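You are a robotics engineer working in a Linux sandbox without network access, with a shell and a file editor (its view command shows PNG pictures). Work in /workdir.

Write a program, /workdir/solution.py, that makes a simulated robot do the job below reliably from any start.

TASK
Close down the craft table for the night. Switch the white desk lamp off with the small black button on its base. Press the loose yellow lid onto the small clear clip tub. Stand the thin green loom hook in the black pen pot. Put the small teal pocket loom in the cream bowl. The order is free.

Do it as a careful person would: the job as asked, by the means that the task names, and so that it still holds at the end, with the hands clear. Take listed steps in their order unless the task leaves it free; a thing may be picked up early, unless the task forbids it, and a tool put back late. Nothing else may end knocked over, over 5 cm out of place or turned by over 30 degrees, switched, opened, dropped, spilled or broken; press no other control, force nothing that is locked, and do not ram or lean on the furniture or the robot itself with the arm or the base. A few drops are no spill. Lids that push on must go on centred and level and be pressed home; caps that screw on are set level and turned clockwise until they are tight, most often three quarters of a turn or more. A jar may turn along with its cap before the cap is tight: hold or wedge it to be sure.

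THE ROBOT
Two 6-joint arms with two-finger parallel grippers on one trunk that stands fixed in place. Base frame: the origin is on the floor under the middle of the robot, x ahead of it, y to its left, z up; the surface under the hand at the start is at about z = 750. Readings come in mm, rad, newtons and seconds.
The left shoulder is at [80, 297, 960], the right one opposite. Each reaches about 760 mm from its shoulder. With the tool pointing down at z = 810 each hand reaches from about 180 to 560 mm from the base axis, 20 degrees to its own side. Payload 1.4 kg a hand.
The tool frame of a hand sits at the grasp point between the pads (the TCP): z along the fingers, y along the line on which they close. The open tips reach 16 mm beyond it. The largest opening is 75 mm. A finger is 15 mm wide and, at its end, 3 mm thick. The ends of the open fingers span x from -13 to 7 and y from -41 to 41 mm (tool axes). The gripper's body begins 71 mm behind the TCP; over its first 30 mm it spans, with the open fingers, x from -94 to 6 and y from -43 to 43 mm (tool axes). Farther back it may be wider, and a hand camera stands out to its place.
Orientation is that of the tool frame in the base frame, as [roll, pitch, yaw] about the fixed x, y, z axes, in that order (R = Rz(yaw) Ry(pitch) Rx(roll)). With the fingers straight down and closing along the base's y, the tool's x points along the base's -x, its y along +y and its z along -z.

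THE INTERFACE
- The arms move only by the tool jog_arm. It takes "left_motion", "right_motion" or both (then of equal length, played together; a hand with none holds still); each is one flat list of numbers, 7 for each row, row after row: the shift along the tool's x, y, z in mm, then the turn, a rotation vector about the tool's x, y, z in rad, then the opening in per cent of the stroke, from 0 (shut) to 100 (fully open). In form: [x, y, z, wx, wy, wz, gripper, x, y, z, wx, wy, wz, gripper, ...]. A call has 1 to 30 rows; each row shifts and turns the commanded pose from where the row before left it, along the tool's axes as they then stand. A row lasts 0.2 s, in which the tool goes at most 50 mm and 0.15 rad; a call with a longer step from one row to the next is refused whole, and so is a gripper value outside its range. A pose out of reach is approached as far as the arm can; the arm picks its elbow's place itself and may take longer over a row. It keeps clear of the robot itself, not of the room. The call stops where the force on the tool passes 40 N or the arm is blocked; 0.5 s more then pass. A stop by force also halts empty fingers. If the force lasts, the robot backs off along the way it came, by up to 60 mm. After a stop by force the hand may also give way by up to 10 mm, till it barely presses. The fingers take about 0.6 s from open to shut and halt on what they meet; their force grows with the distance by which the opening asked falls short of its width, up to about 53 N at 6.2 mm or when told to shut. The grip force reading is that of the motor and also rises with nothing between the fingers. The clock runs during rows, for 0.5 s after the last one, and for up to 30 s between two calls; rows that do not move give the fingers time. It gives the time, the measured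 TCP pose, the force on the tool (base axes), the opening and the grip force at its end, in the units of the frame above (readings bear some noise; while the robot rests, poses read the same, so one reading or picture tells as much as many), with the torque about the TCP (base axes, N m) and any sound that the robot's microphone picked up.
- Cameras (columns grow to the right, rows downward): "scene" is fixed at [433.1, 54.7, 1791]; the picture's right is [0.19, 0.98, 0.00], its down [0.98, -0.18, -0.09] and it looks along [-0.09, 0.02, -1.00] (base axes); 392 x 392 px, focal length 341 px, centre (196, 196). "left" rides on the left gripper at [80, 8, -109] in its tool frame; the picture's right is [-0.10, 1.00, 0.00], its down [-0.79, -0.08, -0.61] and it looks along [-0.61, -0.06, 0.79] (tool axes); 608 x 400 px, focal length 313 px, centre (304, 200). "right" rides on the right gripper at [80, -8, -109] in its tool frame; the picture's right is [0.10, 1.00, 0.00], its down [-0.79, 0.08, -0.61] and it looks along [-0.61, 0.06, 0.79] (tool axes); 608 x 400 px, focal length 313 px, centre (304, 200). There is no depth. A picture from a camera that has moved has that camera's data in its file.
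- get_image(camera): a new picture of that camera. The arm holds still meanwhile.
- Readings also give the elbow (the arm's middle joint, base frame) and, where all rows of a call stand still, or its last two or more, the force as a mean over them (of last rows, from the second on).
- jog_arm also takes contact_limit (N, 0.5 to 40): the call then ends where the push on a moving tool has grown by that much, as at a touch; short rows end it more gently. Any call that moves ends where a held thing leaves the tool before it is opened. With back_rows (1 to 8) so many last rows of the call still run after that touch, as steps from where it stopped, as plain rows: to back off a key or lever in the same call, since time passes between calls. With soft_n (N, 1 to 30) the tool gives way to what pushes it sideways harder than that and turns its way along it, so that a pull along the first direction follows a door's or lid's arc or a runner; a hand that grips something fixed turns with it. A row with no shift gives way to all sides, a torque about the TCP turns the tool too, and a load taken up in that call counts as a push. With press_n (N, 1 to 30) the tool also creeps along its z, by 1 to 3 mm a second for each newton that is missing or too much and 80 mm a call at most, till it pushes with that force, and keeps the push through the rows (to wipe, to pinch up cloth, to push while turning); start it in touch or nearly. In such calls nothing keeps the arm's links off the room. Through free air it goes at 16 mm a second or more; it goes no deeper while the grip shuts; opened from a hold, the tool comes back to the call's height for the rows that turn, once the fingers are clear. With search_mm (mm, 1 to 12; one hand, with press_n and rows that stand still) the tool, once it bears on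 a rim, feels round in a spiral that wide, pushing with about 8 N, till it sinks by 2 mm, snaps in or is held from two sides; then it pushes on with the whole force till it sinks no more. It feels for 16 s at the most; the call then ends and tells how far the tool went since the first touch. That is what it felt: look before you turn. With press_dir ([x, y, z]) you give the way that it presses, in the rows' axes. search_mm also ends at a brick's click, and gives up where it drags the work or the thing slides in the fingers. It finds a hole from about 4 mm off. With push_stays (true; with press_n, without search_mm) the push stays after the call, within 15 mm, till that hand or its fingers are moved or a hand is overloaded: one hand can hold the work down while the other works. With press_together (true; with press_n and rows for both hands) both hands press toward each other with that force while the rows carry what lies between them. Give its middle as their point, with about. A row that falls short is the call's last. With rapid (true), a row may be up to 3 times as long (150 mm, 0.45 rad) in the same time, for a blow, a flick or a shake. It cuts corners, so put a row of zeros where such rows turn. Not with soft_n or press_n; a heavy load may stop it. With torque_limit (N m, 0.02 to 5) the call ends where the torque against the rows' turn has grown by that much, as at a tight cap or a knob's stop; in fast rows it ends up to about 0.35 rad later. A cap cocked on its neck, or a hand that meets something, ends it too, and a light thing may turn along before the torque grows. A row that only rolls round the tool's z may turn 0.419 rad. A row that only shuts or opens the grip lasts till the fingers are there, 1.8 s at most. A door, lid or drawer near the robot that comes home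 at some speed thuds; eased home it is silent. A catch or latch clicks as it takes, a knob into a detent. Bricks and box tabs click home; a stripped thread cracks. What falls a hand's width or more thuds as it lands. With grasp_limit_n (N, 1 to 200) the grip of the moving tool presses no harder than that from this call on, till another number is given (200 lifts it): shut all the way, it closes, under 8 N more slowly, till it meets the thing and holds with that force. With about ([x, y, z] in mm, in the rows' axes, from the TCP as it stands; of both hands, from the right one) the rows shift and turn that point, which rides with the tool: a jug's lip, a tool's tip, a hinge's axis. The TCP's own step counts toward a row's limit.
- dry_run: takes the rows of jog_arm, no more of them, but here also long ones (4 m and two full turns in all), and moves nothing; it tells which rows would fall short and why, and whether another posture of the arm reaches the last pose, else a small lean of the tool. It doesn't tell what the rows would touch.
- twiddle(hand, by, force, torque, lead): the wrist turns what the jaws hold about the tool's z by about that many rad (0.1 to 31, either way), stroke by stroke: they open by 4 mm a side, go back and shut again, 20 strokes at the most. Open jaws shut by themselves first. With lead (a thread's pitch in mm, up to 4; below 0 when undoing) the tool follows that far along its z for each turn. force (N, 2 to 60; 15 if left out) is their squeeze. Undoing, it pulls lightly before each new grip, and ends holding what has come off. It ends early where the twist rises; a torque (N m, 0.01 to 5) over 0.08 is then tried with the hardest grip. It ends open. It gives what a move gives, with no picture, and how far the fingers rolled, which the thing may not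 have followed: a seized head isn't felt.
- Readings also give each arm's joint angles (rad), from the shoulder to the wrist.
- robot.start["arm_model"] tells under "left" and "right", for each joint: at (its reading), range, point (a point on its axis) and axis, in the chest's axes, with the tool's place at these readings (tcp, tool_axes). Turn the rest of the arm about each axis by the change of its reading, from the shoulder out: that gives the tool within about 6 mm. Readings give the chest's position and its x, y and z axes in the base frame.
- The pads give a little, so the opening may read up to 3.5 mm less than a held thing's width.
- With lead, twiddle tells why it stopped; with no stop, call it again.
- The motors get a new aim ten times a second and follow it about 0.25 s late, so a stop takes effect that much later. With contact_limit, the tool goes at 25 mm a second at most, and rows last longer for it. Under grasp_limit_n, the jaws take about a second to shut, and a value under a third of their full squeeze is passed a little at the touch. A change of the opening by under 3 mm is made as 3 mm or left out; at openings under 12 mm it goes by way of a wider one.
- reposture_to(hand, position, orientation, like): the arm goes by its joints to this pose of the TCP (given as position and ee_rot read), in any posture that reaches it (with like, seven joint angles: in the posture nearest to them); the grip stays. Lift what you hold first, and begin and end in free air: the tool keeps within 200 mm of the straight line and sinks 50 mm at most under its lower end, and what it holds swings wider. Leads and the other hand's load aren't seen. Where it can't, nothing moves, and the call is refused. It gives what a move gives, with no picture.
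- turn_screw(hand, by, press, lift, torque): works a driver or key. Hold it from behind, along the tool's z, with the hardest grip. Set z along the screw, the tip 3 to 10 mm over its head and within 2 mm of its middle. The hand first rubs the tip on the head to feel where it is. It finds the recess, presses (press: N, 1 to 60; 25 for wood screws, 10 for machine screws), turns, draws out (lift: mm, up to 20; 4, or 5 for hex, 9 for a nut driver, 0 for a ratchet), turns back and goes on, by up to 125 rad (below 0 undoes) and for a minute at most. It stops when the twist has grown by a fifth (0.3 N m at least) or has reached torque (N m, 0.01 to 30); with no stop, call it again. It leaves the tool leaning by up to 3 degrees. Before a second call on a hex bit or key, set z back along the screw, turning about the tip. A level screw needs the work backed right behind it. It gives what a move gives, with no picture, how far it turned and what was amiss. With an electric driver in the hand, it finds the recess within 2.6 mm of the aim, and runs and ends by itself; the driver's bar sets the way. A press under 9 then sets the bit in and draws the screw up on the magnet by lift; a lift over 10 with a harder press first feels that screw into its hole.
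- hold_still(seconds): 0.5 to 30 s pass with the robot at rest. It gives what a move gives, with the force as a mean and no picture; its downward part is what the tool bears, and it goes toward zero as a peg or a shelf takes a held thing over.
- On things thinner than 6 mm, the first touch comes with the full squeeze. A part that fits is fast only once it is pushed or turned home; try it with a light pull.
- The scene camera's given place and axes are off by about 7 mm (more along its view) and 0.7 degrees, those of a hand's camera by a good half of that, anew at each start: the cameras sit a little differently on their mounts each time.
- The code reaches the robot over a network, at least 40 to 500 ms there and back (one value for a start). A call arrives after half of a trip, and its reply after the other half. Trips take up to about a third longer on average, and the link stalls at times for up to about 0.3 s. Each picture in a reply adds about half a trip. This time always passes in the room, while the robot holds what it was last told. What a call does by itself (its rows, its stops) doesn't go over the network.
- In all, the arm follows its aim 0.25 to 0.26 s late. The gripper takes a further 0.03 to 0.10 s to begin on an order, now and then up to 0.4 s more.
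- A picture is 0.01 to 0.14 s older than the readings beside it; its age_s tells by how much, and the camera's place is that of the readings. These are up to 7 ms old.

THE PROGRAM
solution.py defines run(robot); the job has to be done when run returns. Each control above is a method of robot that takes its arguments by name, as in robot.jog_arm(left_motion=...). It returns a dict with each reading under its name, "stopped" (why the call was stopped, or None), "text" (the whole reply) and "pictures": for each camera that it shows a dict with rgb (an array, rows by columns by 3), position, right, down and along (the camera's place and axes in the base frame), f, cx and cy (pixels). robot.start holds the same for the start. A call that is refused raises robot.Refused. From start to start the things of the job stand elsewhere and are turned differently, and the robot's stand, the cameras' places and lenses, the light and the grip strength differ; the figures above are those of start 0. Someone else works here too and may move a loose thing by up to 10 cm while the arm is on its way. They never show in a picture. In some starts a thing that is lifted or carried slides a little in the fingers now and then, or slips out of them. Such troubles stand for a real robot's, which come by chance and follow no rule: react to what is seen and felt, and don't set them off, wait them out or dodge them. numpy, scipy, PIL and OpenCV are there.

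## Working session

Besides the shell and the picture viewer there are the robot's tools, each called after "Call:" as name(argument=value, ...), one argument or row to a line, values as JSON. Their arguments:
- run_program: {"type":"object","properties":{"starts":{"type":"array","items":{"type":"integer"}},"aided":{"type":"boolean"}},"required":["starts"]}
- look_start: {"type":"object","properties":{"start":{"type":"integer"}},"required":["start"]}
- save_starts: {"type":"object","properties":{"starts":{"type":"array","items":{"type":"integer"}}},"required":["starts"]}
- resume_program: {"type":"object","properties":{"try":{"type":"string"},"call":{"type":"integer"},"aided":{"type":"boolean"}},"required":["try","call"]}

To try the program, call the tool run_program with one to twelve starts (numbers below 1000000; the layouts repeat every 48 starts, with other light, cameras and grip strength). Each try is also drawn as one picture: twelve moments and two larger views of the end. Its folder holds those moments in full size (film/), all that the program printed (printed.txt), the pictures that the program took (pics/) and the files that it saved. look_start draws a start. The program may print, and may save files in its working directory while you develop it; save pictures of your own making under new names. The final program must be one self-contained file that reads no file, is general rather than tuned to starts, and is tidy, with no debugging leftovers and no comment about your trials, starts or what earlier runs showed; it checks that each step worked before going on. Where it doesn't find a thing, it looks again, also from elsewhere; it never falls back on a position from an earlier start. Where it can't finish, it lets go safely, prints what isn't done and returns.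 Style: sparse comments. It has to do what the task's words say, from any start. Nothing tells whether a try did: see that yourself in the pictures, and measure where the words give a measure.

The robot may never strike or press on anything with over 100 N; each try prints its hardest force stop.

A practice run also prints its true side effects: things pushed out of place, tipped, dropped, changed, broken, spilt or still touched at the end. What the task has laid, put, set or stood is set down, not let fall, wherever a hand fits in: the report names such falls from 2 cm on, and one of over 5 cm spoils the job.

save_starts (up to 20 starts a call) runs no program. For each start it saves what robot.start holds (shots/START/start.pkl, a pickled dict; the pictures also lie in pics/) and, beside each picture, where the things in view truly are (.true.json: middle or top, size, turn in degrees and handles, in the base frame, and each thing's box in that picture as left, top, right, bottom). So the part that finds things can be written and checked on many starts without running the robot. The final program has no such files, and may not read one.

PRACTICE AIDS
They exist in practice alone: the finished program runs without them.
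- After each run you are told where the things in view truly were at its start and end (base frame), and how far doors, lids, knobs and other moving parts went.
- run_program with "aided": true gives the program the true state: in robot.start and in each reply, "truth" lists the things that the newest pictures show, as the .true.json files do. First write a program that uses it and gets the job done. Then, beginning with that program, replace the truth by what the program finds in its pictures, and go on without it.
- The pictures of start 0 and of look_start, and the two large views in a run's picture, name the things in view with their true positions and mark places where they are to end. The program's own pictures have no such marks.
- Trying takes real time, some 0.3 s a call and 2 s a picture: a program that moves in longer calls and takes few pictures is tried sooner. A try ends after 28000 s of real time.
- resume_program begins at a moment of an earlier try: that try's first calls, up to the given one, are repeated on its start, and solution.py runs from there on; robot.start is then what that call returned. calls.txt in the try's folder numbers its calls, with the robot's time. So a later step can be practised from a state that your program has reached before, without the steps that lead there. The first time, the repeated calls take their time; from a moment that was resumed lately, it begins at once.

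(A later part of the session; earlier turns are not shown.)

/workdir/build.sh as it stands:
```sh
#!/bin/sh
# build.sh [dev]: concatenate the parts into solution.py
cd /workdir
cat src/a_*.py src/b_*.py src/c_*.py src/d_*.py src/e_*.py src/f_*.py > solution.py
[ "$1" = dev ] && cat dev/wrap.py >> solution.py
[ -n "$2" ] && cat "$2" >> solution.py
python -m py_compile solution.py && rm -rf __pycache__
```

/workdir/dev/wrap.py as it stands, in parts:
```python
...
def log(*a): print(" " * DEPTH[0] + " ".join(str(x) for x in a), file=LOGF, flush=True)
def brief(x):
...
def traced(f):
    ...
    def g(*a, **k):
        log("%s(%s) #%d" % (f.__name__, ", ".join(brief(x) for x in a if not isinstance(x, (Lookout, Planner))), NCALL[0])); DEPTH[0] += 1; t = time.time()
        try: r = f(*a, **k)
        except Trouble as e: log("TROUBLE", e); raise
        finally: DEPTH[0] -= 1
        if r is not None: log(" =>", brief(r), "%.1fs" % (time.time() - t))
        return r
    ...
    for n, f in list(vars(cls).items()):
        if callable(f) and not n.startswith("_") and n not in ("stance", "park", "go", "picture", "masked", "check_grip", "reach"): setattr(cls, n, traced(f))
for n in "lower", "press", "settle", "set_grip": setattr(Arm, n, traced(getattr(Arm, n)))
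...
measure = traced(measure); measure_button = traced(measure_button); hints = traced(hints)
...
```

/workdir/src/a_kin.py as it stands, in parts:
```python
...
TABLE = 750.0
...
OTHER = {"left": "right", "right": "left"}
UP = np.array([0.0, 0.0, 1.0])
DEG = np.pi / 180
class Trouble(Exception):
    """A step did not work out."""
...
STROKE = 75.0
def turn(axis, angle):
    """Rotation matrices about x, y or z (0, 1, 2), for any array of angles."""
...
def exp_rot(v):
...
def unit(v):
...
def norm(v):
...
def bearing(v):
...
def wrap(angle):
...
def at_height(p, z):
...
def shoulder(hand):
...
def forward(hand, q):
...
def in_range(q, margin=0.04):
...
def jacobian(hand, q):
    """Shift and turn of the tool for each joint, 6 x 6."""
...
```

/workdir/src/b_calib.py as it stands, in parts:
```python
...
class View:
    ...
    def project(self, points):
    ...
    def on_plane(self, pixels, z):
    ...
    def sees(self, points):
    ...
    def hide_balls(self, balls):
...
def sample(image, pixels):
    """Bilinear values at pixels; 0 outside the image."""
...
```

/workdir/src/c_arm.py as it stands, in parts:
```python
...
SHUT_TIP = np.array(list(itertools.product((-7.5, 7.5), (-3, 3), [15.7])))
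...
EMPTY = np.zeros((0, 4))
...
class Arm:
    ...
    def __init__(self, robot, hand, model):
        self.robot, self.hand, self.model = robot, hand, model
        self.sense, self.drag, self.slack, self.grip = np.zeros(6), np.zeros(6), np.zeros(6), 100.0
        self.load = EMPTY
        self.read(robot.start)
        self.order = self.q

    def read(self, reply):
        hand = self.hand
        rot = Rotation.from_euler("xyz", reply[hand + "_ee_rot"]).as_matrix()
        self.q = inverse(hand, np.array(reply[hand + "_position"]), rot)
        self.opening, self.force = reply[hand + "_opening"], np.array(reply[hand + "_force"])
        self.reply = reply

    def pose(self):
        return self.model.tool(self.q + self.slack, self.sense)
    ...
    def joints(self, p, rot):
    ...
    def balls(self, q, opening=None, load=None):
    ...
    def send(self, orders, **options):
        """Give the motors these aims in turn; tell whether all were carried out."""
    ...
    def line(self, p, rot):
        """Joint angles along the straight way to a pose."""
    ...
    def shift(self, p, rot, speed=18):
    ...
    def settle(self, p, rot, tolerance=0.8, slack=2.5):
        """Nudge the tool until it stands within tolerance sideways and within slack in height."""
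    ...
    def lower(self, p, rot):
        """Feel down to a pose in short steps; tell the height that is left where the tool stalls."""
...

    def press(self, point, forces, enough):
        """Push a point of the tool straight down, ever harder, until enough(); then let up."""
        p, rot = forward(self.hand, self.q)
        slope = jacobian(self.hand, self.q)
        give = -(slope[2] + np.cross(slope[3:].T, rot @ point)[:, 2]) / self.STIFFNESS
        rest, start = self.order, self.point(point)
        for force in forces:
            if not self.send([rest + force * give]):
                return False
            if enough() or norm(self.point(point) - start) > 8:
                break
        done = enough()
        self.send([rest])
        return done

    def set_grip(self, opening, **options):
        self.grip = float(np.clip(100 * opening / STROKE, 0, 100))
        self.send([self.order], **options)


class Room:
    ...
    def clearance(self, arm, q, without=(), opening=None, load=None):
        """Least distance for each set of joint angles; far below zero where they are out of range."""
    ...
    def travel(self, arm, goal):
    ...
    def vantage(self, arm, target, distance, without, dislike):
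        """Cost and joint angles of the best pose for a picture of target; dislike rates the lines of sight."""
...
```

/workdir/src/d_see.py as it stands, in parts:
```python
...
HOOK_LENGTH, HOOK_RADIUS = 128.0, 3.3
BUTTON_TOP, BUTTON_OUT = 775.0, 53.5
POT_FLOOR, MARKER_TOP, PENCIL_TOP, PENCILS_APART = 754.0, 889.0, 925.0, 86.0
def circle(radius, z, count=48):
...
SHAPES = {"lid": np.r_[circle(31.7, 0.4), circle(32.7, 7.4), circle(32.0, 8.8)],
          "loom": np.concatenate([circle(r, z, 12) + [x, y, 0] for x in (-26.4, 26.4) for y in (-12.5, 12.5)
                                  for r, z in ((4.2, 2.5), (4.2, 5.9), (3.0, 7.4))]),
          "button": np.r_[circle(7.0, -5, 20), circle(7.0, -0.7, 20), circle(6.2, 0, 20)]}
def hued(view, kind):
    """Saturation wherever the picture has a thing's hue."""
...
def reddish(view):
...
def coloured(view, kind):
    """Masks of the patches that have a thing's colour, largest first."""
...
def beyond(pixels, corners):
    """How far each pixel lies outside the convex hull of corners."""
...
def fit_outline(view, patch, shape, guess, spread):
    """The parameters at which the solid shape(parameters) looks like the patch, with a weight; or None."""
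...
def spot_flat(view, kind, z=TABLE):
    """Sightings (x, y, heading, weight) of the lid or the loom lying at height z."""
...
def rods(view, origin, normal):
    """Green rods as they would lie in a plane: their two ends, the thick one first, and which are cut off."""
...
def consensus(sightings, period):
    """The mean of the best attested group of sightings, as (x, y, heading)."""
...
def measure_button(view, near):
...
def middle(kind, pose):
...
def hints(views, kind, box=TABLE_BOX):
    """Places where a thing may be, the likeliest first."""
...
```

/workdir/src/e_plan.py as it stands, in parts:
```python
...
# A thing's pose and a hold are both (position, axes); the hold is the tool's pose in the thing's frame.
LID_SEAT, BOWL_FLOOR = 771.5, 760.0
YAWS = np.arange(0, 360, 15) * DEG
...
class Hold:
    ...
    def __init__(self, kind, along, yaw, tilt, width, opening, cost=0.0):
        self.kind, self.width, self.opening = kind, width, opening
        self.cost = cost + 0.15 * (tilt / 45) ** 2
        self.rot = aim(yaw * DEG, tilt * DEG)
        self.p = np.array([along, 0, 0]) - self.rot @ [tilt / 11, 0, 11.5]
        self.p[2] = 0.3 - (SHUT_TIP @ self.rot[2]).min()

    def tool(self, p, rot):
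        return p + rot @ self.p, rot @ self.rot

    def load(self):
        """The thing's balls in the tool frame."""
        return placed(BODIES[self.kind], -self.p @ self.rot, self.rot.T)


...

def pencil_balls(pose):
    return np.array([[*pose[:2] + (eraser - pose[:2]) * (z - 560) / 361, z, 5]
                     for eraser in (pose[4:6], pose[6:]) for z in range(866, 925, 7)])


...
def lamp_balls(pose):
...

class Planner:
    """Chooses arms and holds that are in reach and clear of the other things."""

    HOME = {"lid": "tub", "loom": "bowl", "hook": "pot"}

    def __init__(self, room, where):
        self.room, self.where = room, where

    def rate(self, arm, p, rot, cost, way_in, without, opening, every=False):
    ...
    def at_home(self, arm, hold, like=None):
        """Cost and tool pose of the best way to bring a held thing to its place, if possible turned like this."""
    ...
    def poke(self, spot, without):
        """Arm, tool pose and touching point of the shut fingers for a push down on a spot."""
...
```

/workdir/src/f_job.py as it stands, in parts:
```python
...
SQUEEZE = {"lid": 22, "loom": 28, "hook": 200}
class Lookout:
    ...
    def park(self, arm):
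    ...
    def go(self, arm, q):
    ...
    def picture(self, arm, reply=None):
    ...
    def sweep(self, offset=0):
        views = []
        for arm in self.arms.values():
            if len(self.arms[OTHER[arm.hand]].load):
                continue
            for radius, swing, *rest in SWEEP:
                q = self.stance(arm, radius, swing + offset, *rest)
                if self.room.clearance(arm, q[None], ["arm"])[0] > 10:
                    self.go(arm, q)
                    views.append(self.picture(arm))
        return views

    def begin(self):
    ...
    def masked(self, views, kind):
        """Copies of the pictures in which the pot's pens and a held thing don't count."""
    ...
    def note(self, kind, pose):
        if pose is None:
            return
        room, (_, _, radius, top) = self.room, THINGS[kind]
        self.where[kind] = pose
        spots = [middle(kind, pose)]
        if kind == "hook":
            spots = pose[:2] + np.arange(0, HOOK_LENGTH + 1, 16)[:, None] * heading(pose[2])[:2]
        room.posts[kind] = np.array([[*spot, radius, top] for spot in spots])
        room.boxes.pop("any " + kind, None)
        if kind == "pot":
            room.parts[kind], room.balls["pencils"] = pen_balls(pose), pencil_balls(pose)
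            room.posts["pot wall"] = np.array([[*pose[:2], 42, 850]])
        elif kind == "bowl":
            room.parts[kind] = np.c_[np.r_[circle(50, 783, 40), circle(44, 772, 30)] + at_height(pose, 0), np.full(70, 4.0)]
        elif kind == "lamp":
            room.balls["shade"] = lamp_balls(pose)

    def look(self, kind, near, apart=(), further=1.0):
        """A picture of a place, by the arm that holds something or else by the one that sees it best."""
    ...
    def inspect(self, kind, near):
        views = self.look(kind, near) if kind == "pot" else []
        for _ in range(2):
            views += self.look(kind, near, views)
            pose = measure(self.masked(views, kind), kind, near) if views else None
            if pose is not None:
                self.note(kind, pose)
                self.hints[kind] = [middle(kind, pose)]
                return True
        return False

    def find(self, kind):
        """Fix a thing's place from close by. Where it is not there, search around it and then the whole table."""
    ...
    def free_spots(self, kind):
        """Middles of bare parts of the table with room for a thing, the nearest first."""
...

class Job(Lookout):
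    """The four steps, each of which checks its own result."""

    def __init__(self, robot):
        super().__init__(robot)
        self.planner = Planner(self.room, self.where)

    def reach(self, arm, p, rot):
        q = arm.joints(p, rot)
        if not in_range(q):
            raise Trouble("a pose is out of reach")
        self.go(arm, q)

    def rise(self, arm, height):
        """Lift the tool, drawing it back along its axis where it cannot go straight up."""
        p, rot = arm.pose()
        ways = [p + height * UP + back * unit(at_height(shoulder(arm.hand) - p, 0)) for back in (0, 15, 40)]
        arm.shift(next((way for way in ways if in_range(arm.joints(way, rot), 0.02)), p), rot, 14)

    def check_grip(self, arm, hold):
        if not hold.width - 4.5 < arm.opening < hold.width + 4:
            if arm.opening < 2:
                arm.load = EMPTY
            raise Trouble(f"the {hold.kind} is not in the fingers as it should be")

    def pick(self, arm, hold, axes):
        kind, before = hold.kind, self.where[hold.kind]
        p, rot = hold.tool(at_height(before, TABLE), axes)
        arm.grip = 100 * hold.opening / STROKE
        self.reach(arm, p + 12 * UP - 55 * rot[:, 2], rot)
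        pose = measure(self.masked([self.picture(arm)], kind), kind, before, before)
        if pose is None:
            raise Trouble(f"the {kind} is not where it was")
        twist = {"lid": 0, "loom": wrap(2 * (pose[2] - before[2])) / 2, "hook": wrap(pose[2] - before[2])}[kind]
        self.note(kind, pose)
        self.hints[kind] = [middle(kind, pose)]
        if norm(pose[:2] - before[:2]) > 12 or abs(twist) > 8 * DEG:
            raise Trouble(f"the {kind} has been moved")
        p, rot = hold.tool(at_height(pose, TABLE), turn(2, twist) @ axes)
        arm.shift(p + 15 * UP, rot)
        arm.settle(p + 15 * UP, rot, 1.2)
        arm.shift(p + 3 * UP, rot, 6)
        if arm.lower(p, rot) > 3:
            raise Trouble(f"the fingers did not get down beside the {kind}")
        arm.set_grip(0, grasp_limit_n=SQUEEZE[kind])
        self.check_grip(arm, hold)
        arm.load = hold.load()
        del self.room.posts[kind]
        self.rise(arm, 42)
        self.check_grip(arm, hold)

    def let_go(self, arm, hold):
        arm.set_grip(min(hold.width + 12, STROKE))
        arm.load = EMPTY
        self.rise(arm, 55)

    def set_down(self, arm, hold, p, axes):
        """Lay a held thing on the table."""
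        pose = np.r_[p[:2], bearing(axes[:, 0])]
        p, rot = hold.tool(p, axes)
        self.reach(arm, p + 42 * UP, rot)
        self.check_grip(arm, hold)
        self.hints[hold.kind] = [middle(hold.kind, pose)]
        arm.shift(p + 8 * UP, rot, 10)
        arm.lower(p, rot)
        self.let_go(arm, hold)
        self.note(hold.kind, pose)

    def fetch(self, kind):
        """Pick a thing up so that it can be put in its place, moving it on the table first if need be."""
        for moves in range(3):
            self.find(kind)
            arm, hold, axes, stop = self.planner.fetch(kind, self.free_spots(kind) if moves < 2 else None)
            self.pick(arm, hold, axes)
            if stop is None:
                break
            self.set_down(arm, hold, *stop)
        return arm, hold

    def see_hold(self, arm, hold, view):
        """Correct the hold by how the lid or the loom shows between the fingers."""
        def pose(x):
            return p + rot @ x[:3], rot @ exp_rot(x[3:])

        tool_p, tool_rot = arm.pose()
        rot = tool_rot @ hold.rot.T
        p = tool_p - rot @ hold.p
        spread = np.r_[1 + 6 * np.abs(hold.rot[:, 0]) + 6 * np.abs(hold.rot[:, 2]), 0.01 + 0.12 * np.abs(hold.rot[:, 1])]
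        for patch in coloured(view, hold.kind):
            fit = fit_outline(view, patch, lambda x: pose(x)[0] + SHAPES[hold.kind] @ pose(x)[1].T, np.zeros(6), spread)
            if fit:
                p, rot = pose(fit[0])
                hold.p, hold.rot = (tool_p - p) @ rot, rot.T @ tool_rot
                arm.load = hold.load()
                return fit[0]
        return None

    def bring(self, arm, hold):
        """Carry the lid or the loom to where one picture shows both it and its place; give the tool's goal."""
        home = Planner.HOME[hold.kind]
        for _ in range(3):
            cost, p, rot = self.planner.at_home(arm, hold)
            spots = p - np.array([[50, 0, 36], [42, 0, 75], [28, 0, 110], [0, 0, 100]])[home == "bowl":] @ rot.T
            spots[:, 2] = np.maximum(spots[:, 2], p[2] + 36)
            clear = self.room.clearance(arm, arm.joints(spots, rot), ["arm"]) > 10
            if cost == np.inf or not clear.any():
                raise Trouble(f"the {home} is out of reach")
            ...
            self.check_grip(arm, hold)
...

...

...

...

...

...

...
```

```bash
cd /workdir; export OPENBLAS_NUM_THREADS=1; python - <<'EOF'
s=open('/workdir/src/e_plan.py').read()
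s=s.replace("LID_SEAT, BOWL_FLOOR = 771.5, 760.0","LID_SEAT, BOWL_FLOOR = 773.3, 765.0")
s=s.replace('''class Planner:''','''def chest_posts(pose):
    """The chest of drawers beyond the table's end, on the side of the lamp's shade, and what stands on it."""
    posts = np.array([[x, 460, 0, 100, 865] for x in (-180, -100, -20, 60)] + [[-55, 560, 0, 100, 990]], float)
    return np.c_[middle("lamp", pose) + (posts[:, :3] @ turn(2, pose[2]).T)[:, :2], posts[:, 3:]]


class Planner:''')
s=s.replace('''        self.p[2] = 0.3 - (SHUT_TIP @ self.rot[2]).min()
''','''        self.p[2] = 0.3 - (SHUT_TIP @ self.rot[2]).min()
        self.as_picked = self.p, self.rot
''')
s=s.replace('''    def load(self):''','''    def slide(self, shift, twist):
        """Take it that the thing has moved by this, in its own axes, since it was picked up."""
        back = exp_rot(twist).T
        self.p, self.rot = back @ (self.as_picked[0] - shift), back @ self.as_picked[1]

    def load(self):''')
open('/workdir/src/e_plan.py','w').write(s)

s=open('/workdir/src/c_arm.py').read()
s=s.replace("""        self.load = EMPTY
        self.read(robot.start)""","""        self.load, self.heard = EMPTY, ""
        self.read(robot.start)""")
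s=s.replace("""        self.reply = reply
""","""        self.reply = reply
        self.heard += "".join(line for line in reply["text"].splitlines() if line.startswith("heard"))
""")
a=s.index("    def press("); b=s.index("    def set_grip")
s=s[:a]+'''    def press(self, point, forces, sound):
        """Push a point of the tool straight down, ever harder, until the sound is heard; then let up."""
        slope, rot = jacobian(self.hand, self.q), forward(self.hand, self.q)[1]
        give = -(slope[2] + np.cross(slope[3:].T, rot @ point)[:, 2]) / self.STIFFNESS
        rest, start = self.order, self.point(point)
        for force in forces:
            if sound in self.heard or norm(self.point(point) - start) > 15:
                break
            if not self.send([rest + force * give]):
                return sound in self.heard
        self.send([rest])
        return sound in self.heard

'''+s[b:]
open('/workdir/src/c_arm.py','w').write(s)

s=open('/workdir/src/f_job.py').read()
s=s.replace('''            room.balls["shade"] = lamp_balls(pose)
''','''            room.balls["shade"], room.posts["chest"] = lamp_balls(pose), chest_posts(pose)
''')
s=s.replace('''        self.go(arm, q)
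        return [self.picture(arm)]
''','''        arm.grip = arm.grip if len(arm.load) else 100.0
        self.go(arm, q)
        return [self.picture(arm)]
''')
s=s[:s.index("class Job(Lookout):")]+'''class Job(Lookout):
    """The four steps, and the checks of their results."""

    def __init__(self, robot):
        super().__init__(robot)
        self.planner = Planner(self.room, self.where)
        self.held, self.snapped, self.lit = None, False, None

    def reach(self, arm, p, rot):
        q = arm.joints(p, rot)
        if not in_range(q):
            raise Trouble("a pose is out of reach")
        self.go(arm, q)

    def rise(self, arm, height):
        """Lift the tool, drawing it in where it cannot go straight up."""
        p, rot = arm.pose()
        ways = [p + height * UP + back * unit(at_height(shoulder(arm.hand) - p, 0)) for back in (0, 15, 40)]
        arm.shift(next((way for way in ways if in_range(arm.joints(way, rot), 0.02)), p), rot, 14)

    def check_grip(self, arm, hold):
        if not max(hold.width - 4.5, 2) < arm.opening < hold.width + 4:
            raise Trouble(f"the {hold.kind} is not in the fingers as it should be")

    def pick(self, arm, hold, axes):
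        kind, before = hold.kind, self.where[hold.kind]
        p, rot = hold.tool(at_height(before, TABLE), axes)
        arm.grip = 100 * hold.opening / STROKE
        self.reach(arm, p + 12 * UP - 55 * rot[:, 2], rot)
        pose = measure(self.masked([self.picture(arm)], kind), kind, before, before)
        if pose is None:
            raise Trouble(f"the {kind} is not where it was")
        twist = {"lid": 0, "loom": wrap(2 * (pose[2] - before[2])) / 2, "hook": wrap(pose[2] - before[2])}[kind]
        self.note(kind, pose)
        if norm(pose[:2] - before[:2]) > 12 or abs(twist) > 8 * DEG:
            raise Trouble(f"the {kind} has been moved")
        p, rot = hold.tool(at_height(pose, TABLE), turn(2, twist) @ axes)
        arm.shift(p + 15 * UP, rot)
        arm.settle(p + 15 * UP, rot, 1.5)
        arm.shift(p + 3 * UP, rot, 6)
        if arm.lower(p, rot) > 3:
            raise Trouble(f"the fingers did not get down beside the {kind}")
        arm.set_grip(0, grasp_limit_n=SQUEEZE[kind])
        self.check_grip(arm, hold)
        self.held, arm.load = (arm, hold, at_height(pose, TABLE), turn(2, twist) @ axes), hold.load()
        del self.room.posts[kind]
        self.rise(arm, 42)
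        self.check_grip(arm, hold)

    def let_go(self, arm, hold):
        arm.set_grip(hold.width + 12)
        self.held, arm.load = None, EMPTY
        self.rise(arm, 55)

    def set_down(self, arm, hold, p, axes):
        """Lay a held thing on the table."""
        pose = np.r_[p[:2], bearing(axes[:, 0])]
        hold.slide(np.zeros(3), np.zeros(3))
        p, rot = hold.tool(p, axes)
        self.reach(arm, p + 42 * UP, rot)
        arm.shift(p + 12 * UP, rot, 10)
        arm.lower(p, rot)
        self.let_go(arm, hold)
        self.note(hold.kind, pose)

    def fetch(self, kind):
        """Pick a thing up so that it can be put in its place, moving it on the table first if need be."""
        for moves in range(3):
            self.find(kind)
            arm, hold, axes, stop = self.planner.fetch(kind, self.free_spots(kind) if moves < 2 else None)
            self.pick(arm, hold, axes)
            if stop is None:
                break
            self.set_down(arm, hold, *stop)
        return arm, hold

    def see_hold(self, arm, hold, view):
        """Correct the hold where the lid or the loom has slid between the fingers; tell by how much."""
        def shape(x):
            return arm.point((SHAPES[hold.kind] @ exp_rot(x[3:]).T + x[:3] - p) @ rot)

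        self.check_grip(arm, hold)
        (p, rot), before = hold.as_picked, hold.p
        closing = np.abs(rot[:, 1])
        for patch in coloured(view, hold.kind):
            fit = fit_outline(view, patch, shape, np.zeros(6), np.r_[8 - 7 * closing, 0.01 + 0.15 * closing])
            if fit:
                slid = norm(fit[0][:3]) > 2.5 or norm(fit[0][3:]) > 2 * DEG
                hold.slide(slid * fit[0][:3], slid * fit[0][3:])
                arm.load, self.fit = hold.load(), fit[0]
                return norm(hold.p - before)
        raise Trouble(f"the {hold.kind} sits badly in the fingers")

    def home_pose(self, arm, hold, like=None):
        cost, p, rot = self.planner.at_home(arm, hold, like)
        if cost == np.inf:
            raise Trouble(f"the {hold.kind} cannot be brought to its place as it is held")
        return p, rot

    def bring(self, arm, hold):
        """Carry the lid or the loom to where one picture shows both it and its place; give the tool's goal."""
        home = Planner.HOME[hold.kind]
        for _ in range(3):
            p, rot = self.home_pose(arm, hold)
            spots = p - np.array([[50, 0, 36], [42, 0, 75], [28, 0, 110], [0, 0, 100]])[int(home == "bowl"):] @ rot.T
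            spots[:, 2] = np.maximum(spots[:, 2], p[2] + 36)
            clear = self.room.clearance(arm, arm.joints(spots, rot), ["arm"]) > 10
            self.reach(arm, spots[clear][0] if clear.any() else p + 45 * UP, rot)
            view, before = self.picture(arm), self.where[home]
            self.see_hold(arm, hold, view)
            pose = measure(self.masked([view], home), home, before)
            self.note(home, pose)
            if pose is None:
                self.find(home)
            elif norm(pose[:2] - before[:2]) < 10:
                return self.home_pose(arm, hold, rot)
        raise Trouble(f"the {home} cannot be made out")

    def close_tub(self):
        self.find("tub")
        arm, hold = self.fetch("lid")
        for _ in range(3):
            p, rot = self.bring(arm, hold)
            arm.shift(p + 22 * UP, rot, 12)
            if self.see_hold(arm, hold, self.picture(arm)) > 1:
                p, rot = self.home_pose(arm, hold, rot)
            arm.shift(p + 11 * UP, rot, 5)
            arm.settle(p + 11 * UP, rot, 0.8)
            arm.heard = ""
            height = arm.lower(p - 3 * UP, rot) - 3
            self.check_grip(arm, hold)
            if -2 < height < 9 and arm.press(-hold.p @ hold.rot, (5, 10, 15, 19, 23, 27), "snap"):
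                self.snapped = True
                return self.let_go(arm, hold)
            self.rise(arm, 30)
        raise Trouble("the lid did not snap on")

    def tub_is_closed(self):
        if not self.snapped:
            return False
        views = self.look("tub", self.where["tub"])
        pose = consensus([seen for view in views for seen in spot_flat(view, "lid", LID_SEAT)], np.pi)
        self.snapped = pose is not None
        self.note("tub", pose)
        return self.snapped

    def stow_loom(self):
        self.find("bowl")
        arm, hold = self.fetch("loom")
        p, rot = self.bring(arm, hold)
        arm.shift(p + 40 * UP, rot)
        arm.shift(p + 10 * UP, rot, 8)
        if arm.lower(p - 2 * UP, rot) > 14:
            raise Trouble("the loom did not get down into the bowl")
        self.let_go(arm, hold)

    def loom_is_stowed(self):
        views = self.look("bowl", self.where["bowl"])
        bowl = measure(views, "bowl", self.where["bowl"]) if views else None
        for patch in coloured(views[0], "loom") if bowl is not None else []:
            spots = views[0].on_plane(np.argwhere(patch)[:, ::-1], BOWL_FLOOR + 8)
            if len(spots) > 300 and np.percentile(norm(spots[:, :2] - bowl[:2]), 98) < 52:
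                return True
        return False

    def check_hook(self, arm, hold):
        """Let the other hand's camera see how the hook hangs; tell whether the pot is still below it."""
        other, (p, rot) = self.arms[OTHER[arm.hand]], arm.pose()
        _, q = self.room.vantage(other, at_height(self.where["pot"], 960), 380, ["pot", "pencils", "arm"],
                                 lambda rays: 3 * (1 - np.abs(rays @ rot[:, 1])))
        if q is None:
            return True
        other.grip = 100.0
        self.room.travel(other, q)
        view = self.picture(other)
        self.park(other)
        axes = rot @ hold.as_picked[1].T
        pinch = np.array([hold.along, 0, HOOK_RADIUS])
        at = p + axes @ (pinch - hold.as_picked[0])
        for ends, _ in rods(view, p, rot[:, 1]):
            way = unit(ends[norm(ends - at).argmax()] - ends[norm(ends - at).argmin()]) @ axes
            if norm(ends - at).min() < 30 and abs(way[1]) < 0.2:
                twist = np.array([0, -np.arctan2(way[2], way[0]), 0])
                self.fit = np.degrees(twist), norm(ends - at)
                twist *= norm(twist) > 2.5 * DEG
                hold.slide(pinch - exp_rot(twist) @ pinch, twist)
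                arm.load = hold.load()
        marks = np.c_[self.where["pot"][2:].reshape(3, 2), [MARKER_TOP - 3, PENCIL_TOP - 4, PENCIL_TOP - 4]]
        red = sample(cv2.dilate(reddish(view), np.ones((9, 9), np.uint8)), view.project(marks)) > 0.6
        return (red | ~view.sees(marks)).sum() >= 2

    def stand_hook(self):
        self.find("pot")
        arm, hold = self.fetch("hook")
        for _ in range(3):
            p, rot = self.home_pose(arm, hold)
            self.reach(arm, p + 180 * UP if in_range(arm.joints(p + 180 * UP, rot)) else p + 145 * UP, rot)
            self.check_grip(arm, hold)
            if self.check_hook(arm, hold):
                break
            self.find("pot")
        p, rot = self.home_pose(arm, hold, rot)
        arm.shift(p + 145 * UP, rot)
        arm.settle(p + 145 * UP, rot, 1.8)
        self.check_grip(arm, hold)
        arm.shift(p + 12 * UP, rot, 10)
        if arm.lower(p, rot) > 25:
            raise Trouble("the hook did not get down into the pot")
        self.let_go(arm, hold)

    def hook_is_in_pot(self):
        pot, views = self.where["pot"], []
        for _ in range(3):
            views += self.look("pot", pot, views)
            for view in self.masked(views[-1:], "pot"):
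                view.hide_balls(pencil_balls(pot, POT_FLOOR) + [0, 0, 0, 1])
                inside = np.r_[circle(36, 845, 16), circle(52, 885, 16)] + at_height(pot, 0)
                pixels = np.argwhere(hued(view, "hook") > 110)[:, ::-1]
                self.fit = (beyond(pixels, view.project(inside)) < 0).sum() if len(pixels) else 0
                if self.fit > 25:
                    return True
        return False

    def glow(self, view):
        """Brightness of the lamp's base against the whole picture."""
        spots = np.r_[circle(40, 769), circle(68, 767)] + at_height(middle("lamp", self.where["lamp"]), 0)
        gray = view.rgb.mean(axis=2)
        return np.log(np.mean(sample(gray, view.project(spots[view.sees(spots)]))) / np.mean(gray[view.free > 0]))

    def switch_off(self):
        self.find("lamp")
        arm, p, rot, point = self.planner.poke(at_height(self.where["lamp"], BUTTON_TOP), ["lamp"])
        arm.grip = 0.0
        hover = p + 12 * UP - 55 * rot[:, 2]
        self.reach(arm, hover, rot)
        view = self.picture(arm)
        button, before = measure_button(view, self.where["lamp"]), self.glow(view)
        if button is None:
            raise Trouble("the lamp's button cannot be made out")
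        p = at_height(button, BUTTON_TOP) - rot @ point
        arm.heard = ""
        arm.shift(p + 9 * UP, rot, 12)
        arm.settle(p + 9 * UP, rot, 1.5)
        arm.lower(p + 1 * UP, rot)
        self.lit = not arm.press(point, (2, 4, 6, 9, 12), "click")
        arm.shift(p + 15 * UP, rot, 8)
        arm.shift(hover, rot)
        self.fit = before, self.glow(self.picture(arm))

    def lamp_is_off(self):
        return self.lit is False

    def recover(self):
        """Free the hands after a step went wrong; what is still held goes back to where it lay."""
        if self.held:
            arm, hold, *origin = self.held
            self.rise(arm, 150 if hold.kind == "hook" and 860 < arm.pose()[0][2] < 1020 else 40)
            if arm.opening > 2:
                self.set_down(arm, hold, *origin)
            self.hints[hold.kind] = [arm.pose()[0][:2], *self.hints[hold.kind]]
            self.held, arm.load = None, EMPTY
        for arm in self.arms.values():
            if arm.pose()[0][2] < 810:
                arm.set_grip(arm.opening + 10)
                self.rise(arm, 55)

    def attempt(self, step, check):
        try:
            try:
                step()
            except Trouble as trouble:
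                print(f"Once more, since {trouble}.")
                self.recover()
            return check()
        except Trouble as trouble:
            print(f"Once more, since {trouble}.")
            return False


def run(robot):
    job = Job(robot)
    steps = {"the lid is not on the tub": (job.close_tub, job.tub_is_closed),
             "the loom is not in the bowl": (job.stow_loom, job.loom_is_stowed),
             "the hook is not in the pot": (job.stand_hook, job.hook_is_in_pot),
             "the lamp is not off": (job.switch_off, job.lamp_is_off)}
    job.begin()
    for _ in range(2):
        for name, (step, check) in list(steps.items()):
            if any(job.attempt(step, check) for _ in range(3)):
                del steps[name]
    for arm in job.arms.values():
        job.park(arm)
    print("Not done: " + "; ".join(steps) if steps else "All done.")
'''
s=s.replace('''        self.where[kind] = pose
''','''        self.where[kind], self.hints[kind] = pose, [middle(kind, pose), *self.hints.get(kind, [])[1:]]
''')
s=s.replace('''                self.note(kind, pose)
                self.hints[kind] = [middle(kind, pose)]
                return True''','''                self.hints[kind] = []
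                self.note(kind, pose)
                return True''')
open('/workdir/src/f_job.py','w').write(s)
s=open('/workdir/src/e_plan.py').read()
s=s.replace("self.kind, self.width, self.opening = kind, width, opening","self.kind, self.along, self.width, self.opening = kind, along, width, opening")
s=s.replace("def pencil_balls(pose):","def pencil_balls(pose, bottom=866):").replace("for z in range(866, 925, 7)])","for z in np.arange(922, bottom, -7)])")
open('/workdir/src/e_plan.py','w').write(s)
s=open('/workdir/dev/wrap.py').read()
s=s.replace('''        if r is not None: log(" =>", brief(r), "%.1fs" % (time.time() - t))''','''        if a and "fit" in getattr(a[0], "__dict__", {}): log(" FIT", brief(a[0].__dict__.pop("fit")))
        if r is not None: log(" =>", brief(r), "%.1fs" % (time.time() - t))''')
s=s.replace('"check_grip", "reach")','"check_grip", "reach", "rise", "note", "free_spots", "attempt", "glow", "home_pose")')
open('/workdir/dev/wrap.py','w').write(s)
EOF
./build.sh dev
cat > dev/sum.sh <<'EOF'
#!/bin/sh
# short digest of the logs of a run number
for d in /workdir/runs/$1*; do echo "== $d"; grep -E "TROUBLE|FIT|>>|Error|^ *set_down|^ *sweep|^(close|stow|stand|switch|recover)" $d/log.txt | sed -E 's/^ +//; s/mv#([0-9]+).*>>/#\1/; s/\(.*//; s/ +/ /g' | uniq | tr '\n' ';' | cut -c1-${2:-900}; echo; done
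EOF
chmod +x dev/sum.sh
```

```text
(no output)
```

Call:
run_program(
  starts=[1,2,3,4,7,9],
)

```text
start 1: the program ran to its end; ended at 530 s after 285 calls; force stops 0; side effects: none; picture: runs/010_start1/film.png
truly, at the start (base frame, mm): desk lamp switch middle [720.0, 133.0, 772.0], slid to -0.0 (shut 0.0, open 2.0); clip tub middle [432.0, 327.0, 765.0], turned 140.0 degrees; spare loom hook middle [244.0, 306.0, 753.0], turned -166.0 degrees; pen pot top [358.0, -38.0, 754.0], turned -1.0 degrees; pocket loom middle [369.0, 69.0, 761.0], turned -33.0 degrees; sorting bowl top [336.0, -151.0, 757.0], turned 92.0 degrees; pencil middle [342.0, -66.0, 839.0], turned 62.0 degrees; pen middle [345.0, -13.0, 825.0], turned -65.0 degrees; marker pen middle [341.0, -36.0, 821.0], turned 106.0 degrees; pencil middle [374.0, -10.0, 839.0], turned -120.0 degrees; pen middle [373.0, -62.0, 825.0], turned 119.0 degrees; pen middle [386.0, -39.0, 825.0], turned -179.0 degrees; pen pot middle [358.0, -38.0, 799.0], turned -1.0 degrees; sorting bowl middle [336.0, -151.0, 769.0], turned 92.0 degrees; lid middle [540.0, 200.0, 755.0], turned -90.0 degrees
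truly, at the end (base frame, mm): desk lamp switch middle [701.0, 139.0, 772.0], slid to -0.0 (shut 0.0, open 2.0); spare loom hook middle [378.0, -49.0, 815.0], turned 143.0 degrees; pen pot top [358.0, -38.0, 754.0], turned -1.0 degrees; pocket loom middle [338.0, -153.0, 776.0], turned -30.0 degrees; sorting bowl top [336.0, -151.0, 757.0], turned 92.0 degrees; lid middle [434.0, 327.0, 778.0], turned -103.0 degrees; sorting bowl middle [336.0, -151.0, 769.0], turned 92.0 degrees; pencil middle [342.0, -66.0, 839.0], turned 62.0 degrees; kitchen scale middle [300.0, -600.0, 759.0], turned -90.0 degrees; pen middle [373.0, -62.0, 825.0], turned 119.0 degrees; loom hook middle [538.0, -392.0, 753.0], turned 48.0 degrees; marker pen middle [341.0, -36.0, 821.0], turned 106.0 degrees; kitchen scale tare button middle [214.0, -655.0, 769.0], slid to -0.0 (shut 0.0, open 2.0); pen middle [386.0, -39.0, 825.0], turned -178.0 degrees; pen middle [345.0, -13.0, 825.0], turned -65.0 degrees; pen pot middle [358.0, -38.0, 799.0], turned -1.0 degrees
truly, parts that move: desk lamp switch slides from 0 (shut) to 2 (open) mm: -0 at the start, -0 to 1.7 on the way, -0 at the end; kitchen scale tare button slides from 0 (shut) to 2 (open) mm: -0 at the start, -0 to -0 on the way, -0 at the end
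Once more, since the lid sits badly in the fingers.
Once more, since the lid sits badly in the fingers.
Once more, since the lid sits badly in the fingers.
All done.

start 2: the program ran to its end; ended at 286 s after 151 calls; force stops 0; side effects: none; picture: runs/010_start2/film.png
truly, at the start (base frame, mm): desk lamp switch middle [770.0, 133.0, 772.0], slid to -0.0 (shut 0.0, open 2.0); clip tub middle [477.0, 178.0, 765.0], turned -171.0 degrees; spare loom hook middle [355.0, 303.0, 753.0], turned -95.0 degrees; pocket loom middle [358.0, 128.0, 761.0], turned -53.0 degrees; sorting bowl top [382.0, -152.0, 757.0], turned -18.0 degrees; pencil middle [313.0, 46.0, 839.0], turned -29.0 degrees; pen middle [316.0, 16.0, 825.0], turned 26.0 degrees; pencil middle [369.0, 15.0, 839.0], turned 152.0 degrees; marker pen middle [339.0, 13.0, 821.0], turned -163.0 degrees; pen middle [342.0, 58.0, 825.0], turned -88.0 degrees; pen middle [365.0, 45.0, 825.0], turned -150.0 degrees; pen pot middle [341.0, 30.0, 799.0], turned 90.0 degrees; sorting bowl middle [382.0, -152.0, 769.0], turned -18.0 degrees; band drawer middle [392.0, 30.0, 651.0], slid to 0.0 (shut 0.0, open 280.0); lid middle [590.0, 200.0, 755.0], turned -90.0 degrees
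truly, at the end (base frame, mm): desk lamp switch middle [770.0, 133.0, 772.0], slid to -0.0 (shut 0.0, open 2.0); spare loom hook middle [351.0, 20.0, 810.0], turned 108.0 degrees; pocket loom middle [384.0, -153.0, 776.0], turned -46.0 degrees; sorting bowl top [382.0, -152.0, 757.0], turned -18.0 degrees; sorting bowl middle [382.0, -152.0, 769.0], turned -18.0 degrees; kitchen scale middle [350.0, -600.0, 759.0], turned -90.0 degrees; pencil middle [313.0, 46.0, 839.0], turned -29.0 degrees; pen middle [342.0, 58.0, 825.0], turned -88.0 degrees; lid middle [478.0, 178.0, 778.0], turned -117.0 degrees; kitchen scale tare button middle [264.0, -655.0, 769.0], slid to -0.0 (shut 0.0, open 2.0); pen middle [365.0, 45.0, 825.0], turned -150.0 degrees; pen middle [316.0, 16.0, 825.0], turned 26.0 degrees; pencil middle [369.0, 15.0, 839.0], turned 153.0 degrees; marker pen middle [339.0, 13.0, 821.0], turned -163.0 degrees; pen pot middle [341.0, 30.0, 799.0], turned 90.0 degrees; loom hook middle [588.0, -392.0, 753.0], turned 48.0 degrees
truly, parts that move: desk lamp switch slides from 0 (shut) to 2 (open) mm: -0 at the start, -0 to 0.1 on the way, -0 at the end; band drawer slides from 0 (shut) to 280 (open) mm: 0 at the start, 0 to 0 on the way, 0 at the end; kitchen scale tare button slides from 0 (shut) to 2 (open) mm: -0 at the start, -0 to -0 on the way, -0 at the end
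All done.

start 3: the program ran to its end; ended at 375 s after 189 calls; force stops 0; side effects: none; picture: runs/010_start3/film.png
truly, at the start (base frame, mm): desk lamp switch middle [720.0, 34.0, 772.0], slid to -0.0 (shut 0.0, open 2.0); clip tub middle [330.0, 194.0, 765.0], turned 122.0 degrees; spare loom hook middle [206.0, 19.0, 753.0], turned 91.0 degrees; pen pot top [326.0, 14.0, 754.0], turned -135.0 degrees; pocket loom middle [458.0, 22.0, 761.0], turned -9.0 degrees; sorting bowl top [249.0, -147.0, 757.0], turned -148.0 degrees; pencil middle [335.0, -17.0, 839.0], turned 106.0 degrees; pen middle [305.0, -5.0, 825.0], turned 47.0 degrees; pencil middle [317.0, 45.0, 839.0], turned -73.0 degrees; pen middle [298.0, 20.0, 825.0], turned -15.0 degrees; pen middle [353.0, 6.0, 825.0], turned 161.0 degrees; marker pen middle [339.0, 24.0, 821.0], turned -28.0 degrees; pen pot middle [326.0, 14.0, 799.0], turned -135.0 degrees; sorting bowl middle [249.0, -147.0, 769.0], turned -148.0 degrees; C-clip middle [324.0, 182.0, 755.0], turned -172.0 degrees; C-clip middle [317.0, 194.0, 755.0], turned -64.0 degrees
truly, at the end (base frame, mm): desk lamp switch middle [720.0, 34.0, 772.0], slid to -0.0 (shut 0.0, open 2.0); spare loom hook middle [321.0, 12.0, 817.0], turned -152.0 degrees; pen pot top [326.0, 14.0, 754.0], turned -135.0 degrees; pocket loom middle [251.0, -148.0, 776.0], turned -24.0 degrees; sorting bowl top [249.0, -147.0, 757.0], turned -148.0 degrees; lid middle [333.0, 193.0, 778.0], turned -106.0 degrees; sorting bowl middle [249.0, -147.0, 769.0], turned -148.0 degrees; pencil middle [317.0, 45.0, 839.0], turned -73.0 degrees; pencil middle [335.0, -17.0, 839.0], turned 106.0 degrees; marker pen middle [339.0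, 24.0, 821.0], turned -31.0 degrees; loom hook middle [538.0, -492.0, 753.0], turned 48.0 degrees; pen middle [353.0, 6.0, 825.0], turned 161.0 degrees; kitchen scale middle [300.0, -700.0, 759.0], turned -90.0 degrees; pen pot middle [326.0, 14.0, 799.0], turned -135.0 degrees
truly, parts that move: desk lamp switch slides from 0 (shut) to 2 (open) mm: -0 at the start, -0 to 1 on the way, -0 at the end
Once more, since a move was cut short.
All done.

start 4: the program ran to its end; ended at 339 s after 186 calls; force stops 0; side effects: none; picture: runs/010_start4/film.png
truly, at the start (base frame, mm): desk lamp switch middle [768.0, 392.0, 772.0], slid to -0.0 (shut 0.0, open 2.0); clip tub middle [551.0, 231.0, 765.0], turned 44.0 degrees; spare loom hook middle [308.0, 131.0, 753.0], turned 169.0 degrees; pen pot top [537.0, -105.0, 754.0], turned -163.0 degrees; pocket loom middle [623.0, 165.0, 761.0], turned -132.0 degrees; sorting bowl top [716.0, -25.0, 757.0], turned -46.0 degrees; pen middle [510.0, -112.0, 825.0], turned 18.0 degrees; pen middle [515.0, -86.0, 825.0], turned -44.0 degrees; pencil middle [530.0, -136.0, 839.0], turned 77.0 degrees; pencil middle [544.0, -74.0, 839.0], turned -101.0 degrees; marker pen middle [553.0, -102.0, 821.0], turned -57.0 degrees; pen middle [557.0, -125.0, 825.0], turned 132.0 degrees; pen pot middle [537.0, -105.0, 799.0], turned -163.0 degrees; lid middle [594.0, 311.0, 755.0], turned -45.0 degrees
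truly, at the end (base frame, mm): desk lamp switch middle [768.0, 391.0, 772.0], slid to -0.0 (shut 0.0, open 2.0); spare loom hook middle [544.0, -93.0, 810.0], turned -148.0 degrees; pen pot top [537.0, -105.0, 754.0], turned -163.0 degrees; pocket loom middle [711.0, -22.0, 776.0], turned 150.0 degrees; sorting bowl top [713.0, -24.0, 757.0], turned -46.0 degrees; lid middle [551.0, 232.0, 778.0], turned -70.0 degrees; pencil middle [530.0, -136.0, 839.0], turned 77.0 degrees; pen middle [510.0, -112.0, 825.0], turned 19.0 degrees; pen middle [515.0, -86.0, 825.0], turned -44.0 degrees; pen middle [557.0, -125.0, 825.0], turned 132.0 degrees; marker pen middle [553.0, -102.0, 821.0], turned -57.0 degrees; pen pot middle [537.0, -105.0, 799.0], turned -163.0 degrees; pencil middle [544.0, -74.0, 839.0], turned -101.0 degrees
truly, parts that move: desk lamp switch slides from 0 (shut) to 2 (open) mm: -0 at the start, -0 to 1.9 on the way, -0 at the end; band drawer slides from 0 (shut) to 280 (open) mm: 0 at the start, 0 to 0 on the way, 0 at the end
All done.

start 7: the program ran to its end; ended at 274 s after 135 calls; force stops 0; side effects: none; picture: runs/010_start7/film.png
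truly, at the start (base frame, mm): desk lamp switch middle [745.0, -344.0, 772.0], slid to -0.0 (shut 0.0, open 2.0); clip tub middle [658.0, -60.0, 765.0], turned -131.0 degrees; spare loom hook middle [450.0, -30.0, 753.0], turned -36.0 degrees; pen pot top [255.0, -108.0, 754.0], turned -134.0 degrees; pocket loom middle [542.0, -155.0, 761.0], turned 88.0 degrees; sorting bowl top [396.0, -91.0, 757.0], turned -137.0 degrees; pencil middle [246.0, -78.0, 839.0], turned -72.0 degrees; pencil middle [264.0, -139.0, 839.0], turned 107.0 degrees; pen middle [227.0, -102.0, 825.0], turned -14.0 degrees; marker pen middle [268.0, -98.0, 821.0], turned -28.0 degrees; pen middle [282.0, -116.0, 825.0], turned 162.0 degrees; pen middle [235.0, -128.0, 825.0], turned 48.0 degrees; pen pot middle [255.0, -108.0, 799.0], turned -134.0 degrees; sorting bowl middle [396.0, -91.0, 769.0], turned -137.0 degrees; band drawer middle [404.0, -150.0, 651.0], slid to 0.0 (shut 0.0, open 280.0); peg loom middle [444.0, -561.0, 761.0], turned 36.0 degrees
truly, at the end (base frame, mm): clip tub middle [659.0, -60.0, 765.0], turned -131.0 degrees; spare loom hook middle [251.0, -109.0, 817.0], turned -149.0 degrees; pen pot top [255.0, -108.0, 754.0], turned -134.0 degrees; pocket loom middle [396.0, -90.0, 776.0], turned 45.0 degrees; sorting bowl top [396.0, -91.0, 757.0], turned -137.0 degrees; pencil middle [264.0, -139.0, 839.0], turned 107.0 degrees; pen middle [235.0, -128.0, 825.0], turned 48.0 degrees; pen middle [282.0, -116.0, 825.0], turned 162.0 degrees; pen middle [227.0, -102.0, 825.0], turned -14.0 degrees; marker pen middle [268.0, -98.0, 821.0], turned -29.0 degrees; pencil middle [246.0, -78.0, 839.0], turned -72.0 degrees; pen pot middle [255.0, -108.0, 799.0], turned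 -134.0 degrees; loom hook middle [245.0, -587.0, 753.0], turned 3.0 degrees; blue band on the pegs middle [357.0, -627.0, 767.0]; peg loom middle [444.0, -561.0, 761.0], turned 36.0 degrees; pink band woven into the fishtail middle [356.0, -627.0, 761.0]
truly, parts that move: desk lamp switch slides from 0 (shut) to 2 (open) mm: -0 at the start, -0 to 0.3 on the way, -0 at the end; band drawer slides from 0 (shut) to 280 (open) mm: 0 at the start, 0 to 0 on the way, 0 at the end
All done.

start 9: the program ran to its end; ended at 487 s after 223 calls; force stops 0; side effects: clip tub was pushed out of place; picture: runs/010_start9/film.png
truly, at the start (base frame, mm): desk lamp switch middle [670.0, 134.0, 772.0], slid to -0.0 (shut 0.0, open 2.0); clip tub middle [294.0, 331.0, 765.0], turned 9.0 degrees; spare loom hook middle [242.0, 212.0, 753.0], turned -162.0 degrees; pen pot top [239.0, 80.0, 754.0], turned 20.0 degrees; pocket loom middle [339.0, 63.0, 761.0], turned 82.0 degrees; sorting bowl top [342.0, -204.0, 757.0], turned 134.0 degrees; pencil middle [234.0, 49.0, 839.0], turned 82.0 degrees; pen middle [262.0, 62.0, 825.0], turned 140.0 degrees; pen middle [266.0, 89.0, 825.0], turned -158.0 degrees; pencil middle [245.0, 112.0, 839.0], turned -99.0 degrees; marker pen middle [223.0, 76.0, 821.0], turned 126.0 degrees; pen middle [218.0, 99.0, 825.0], turned -44.0 degrees; C-clip middle [302.0, 320.0, 755.0], turned -162.0 degrees; C-clip middle [289.0, 318.0, 755.0], turned 104.0 degrees; C-clip middle [307.0, 333.0, 755.0], turned -42.0 degrees; C-clip middle [281.0, 329.0, 755.0], turned -110.0 degrees
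truly, at the end (base frame, mm): desk lamp switch middle [670.0, 134.0, 772.0], slid to -0.0 (shut 0.0, open 2.0); spare loom hook middle [260.0, 76.0, 814.0], turned 169.0 degrees; pocket loom middle [342.0, -204.0, 776.0], turned 15.0 degrees; sorting bowl top [342.0, -204.0, 757.0], turned 134.0 degrees; pencil middle [245.0, 112.0, 839.0], turned -99.0 degrees; sorting bowl middle [342.0, -204.0, 769.0], turned 134.0 degrees; pen middle [218.0, 99.0, 825.0], turned -44.0 degrees; pen middle [266.0, 89.0, 825.0], turned -157.0 degrees; kitchen scale middle [250.0, -600.0, 759.0], turned -90.0 degrees; marker pen middle [223.0, 76.0, 821.0], turned 126.0 degrees; loom hook middle [488.0, -392.0, 753.0], turned 48.0 degrees; pen middle [262.0, 62.0, 825.0], turned 140.0 degrees; pen pot middle [239.0, 80.0, 799.0], turned 20.0 degrees; pencil middle [234.0, 49.0, 839.0], turned 82.0 degrees; lid middle [490.0, 198.0, 778.0], turned -90.0 degrees; unfinished fishtail bracelet middle [584.0, -371.0, 754.0]
truly, parts that move: desk lamp switch slides from 0 (shut) to 2 (open) mm: -0 at the start, -0 to 1.7 on the way, -0 at the end; top right chest drawer slides from 0 (shut) to 343 (open) mm: 0 at the start, 0 to 0 on the way, 0 at the end
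Once more, since the lid cannot be brought to its place as it is held.
Once more, since there is no clear way.
Once more, since there is no clear way.
Once more, since there is no clear way.
Once more, since there is no clear way.
Once more, since there is no clear way.
Not done: the lid is not on the tub
```

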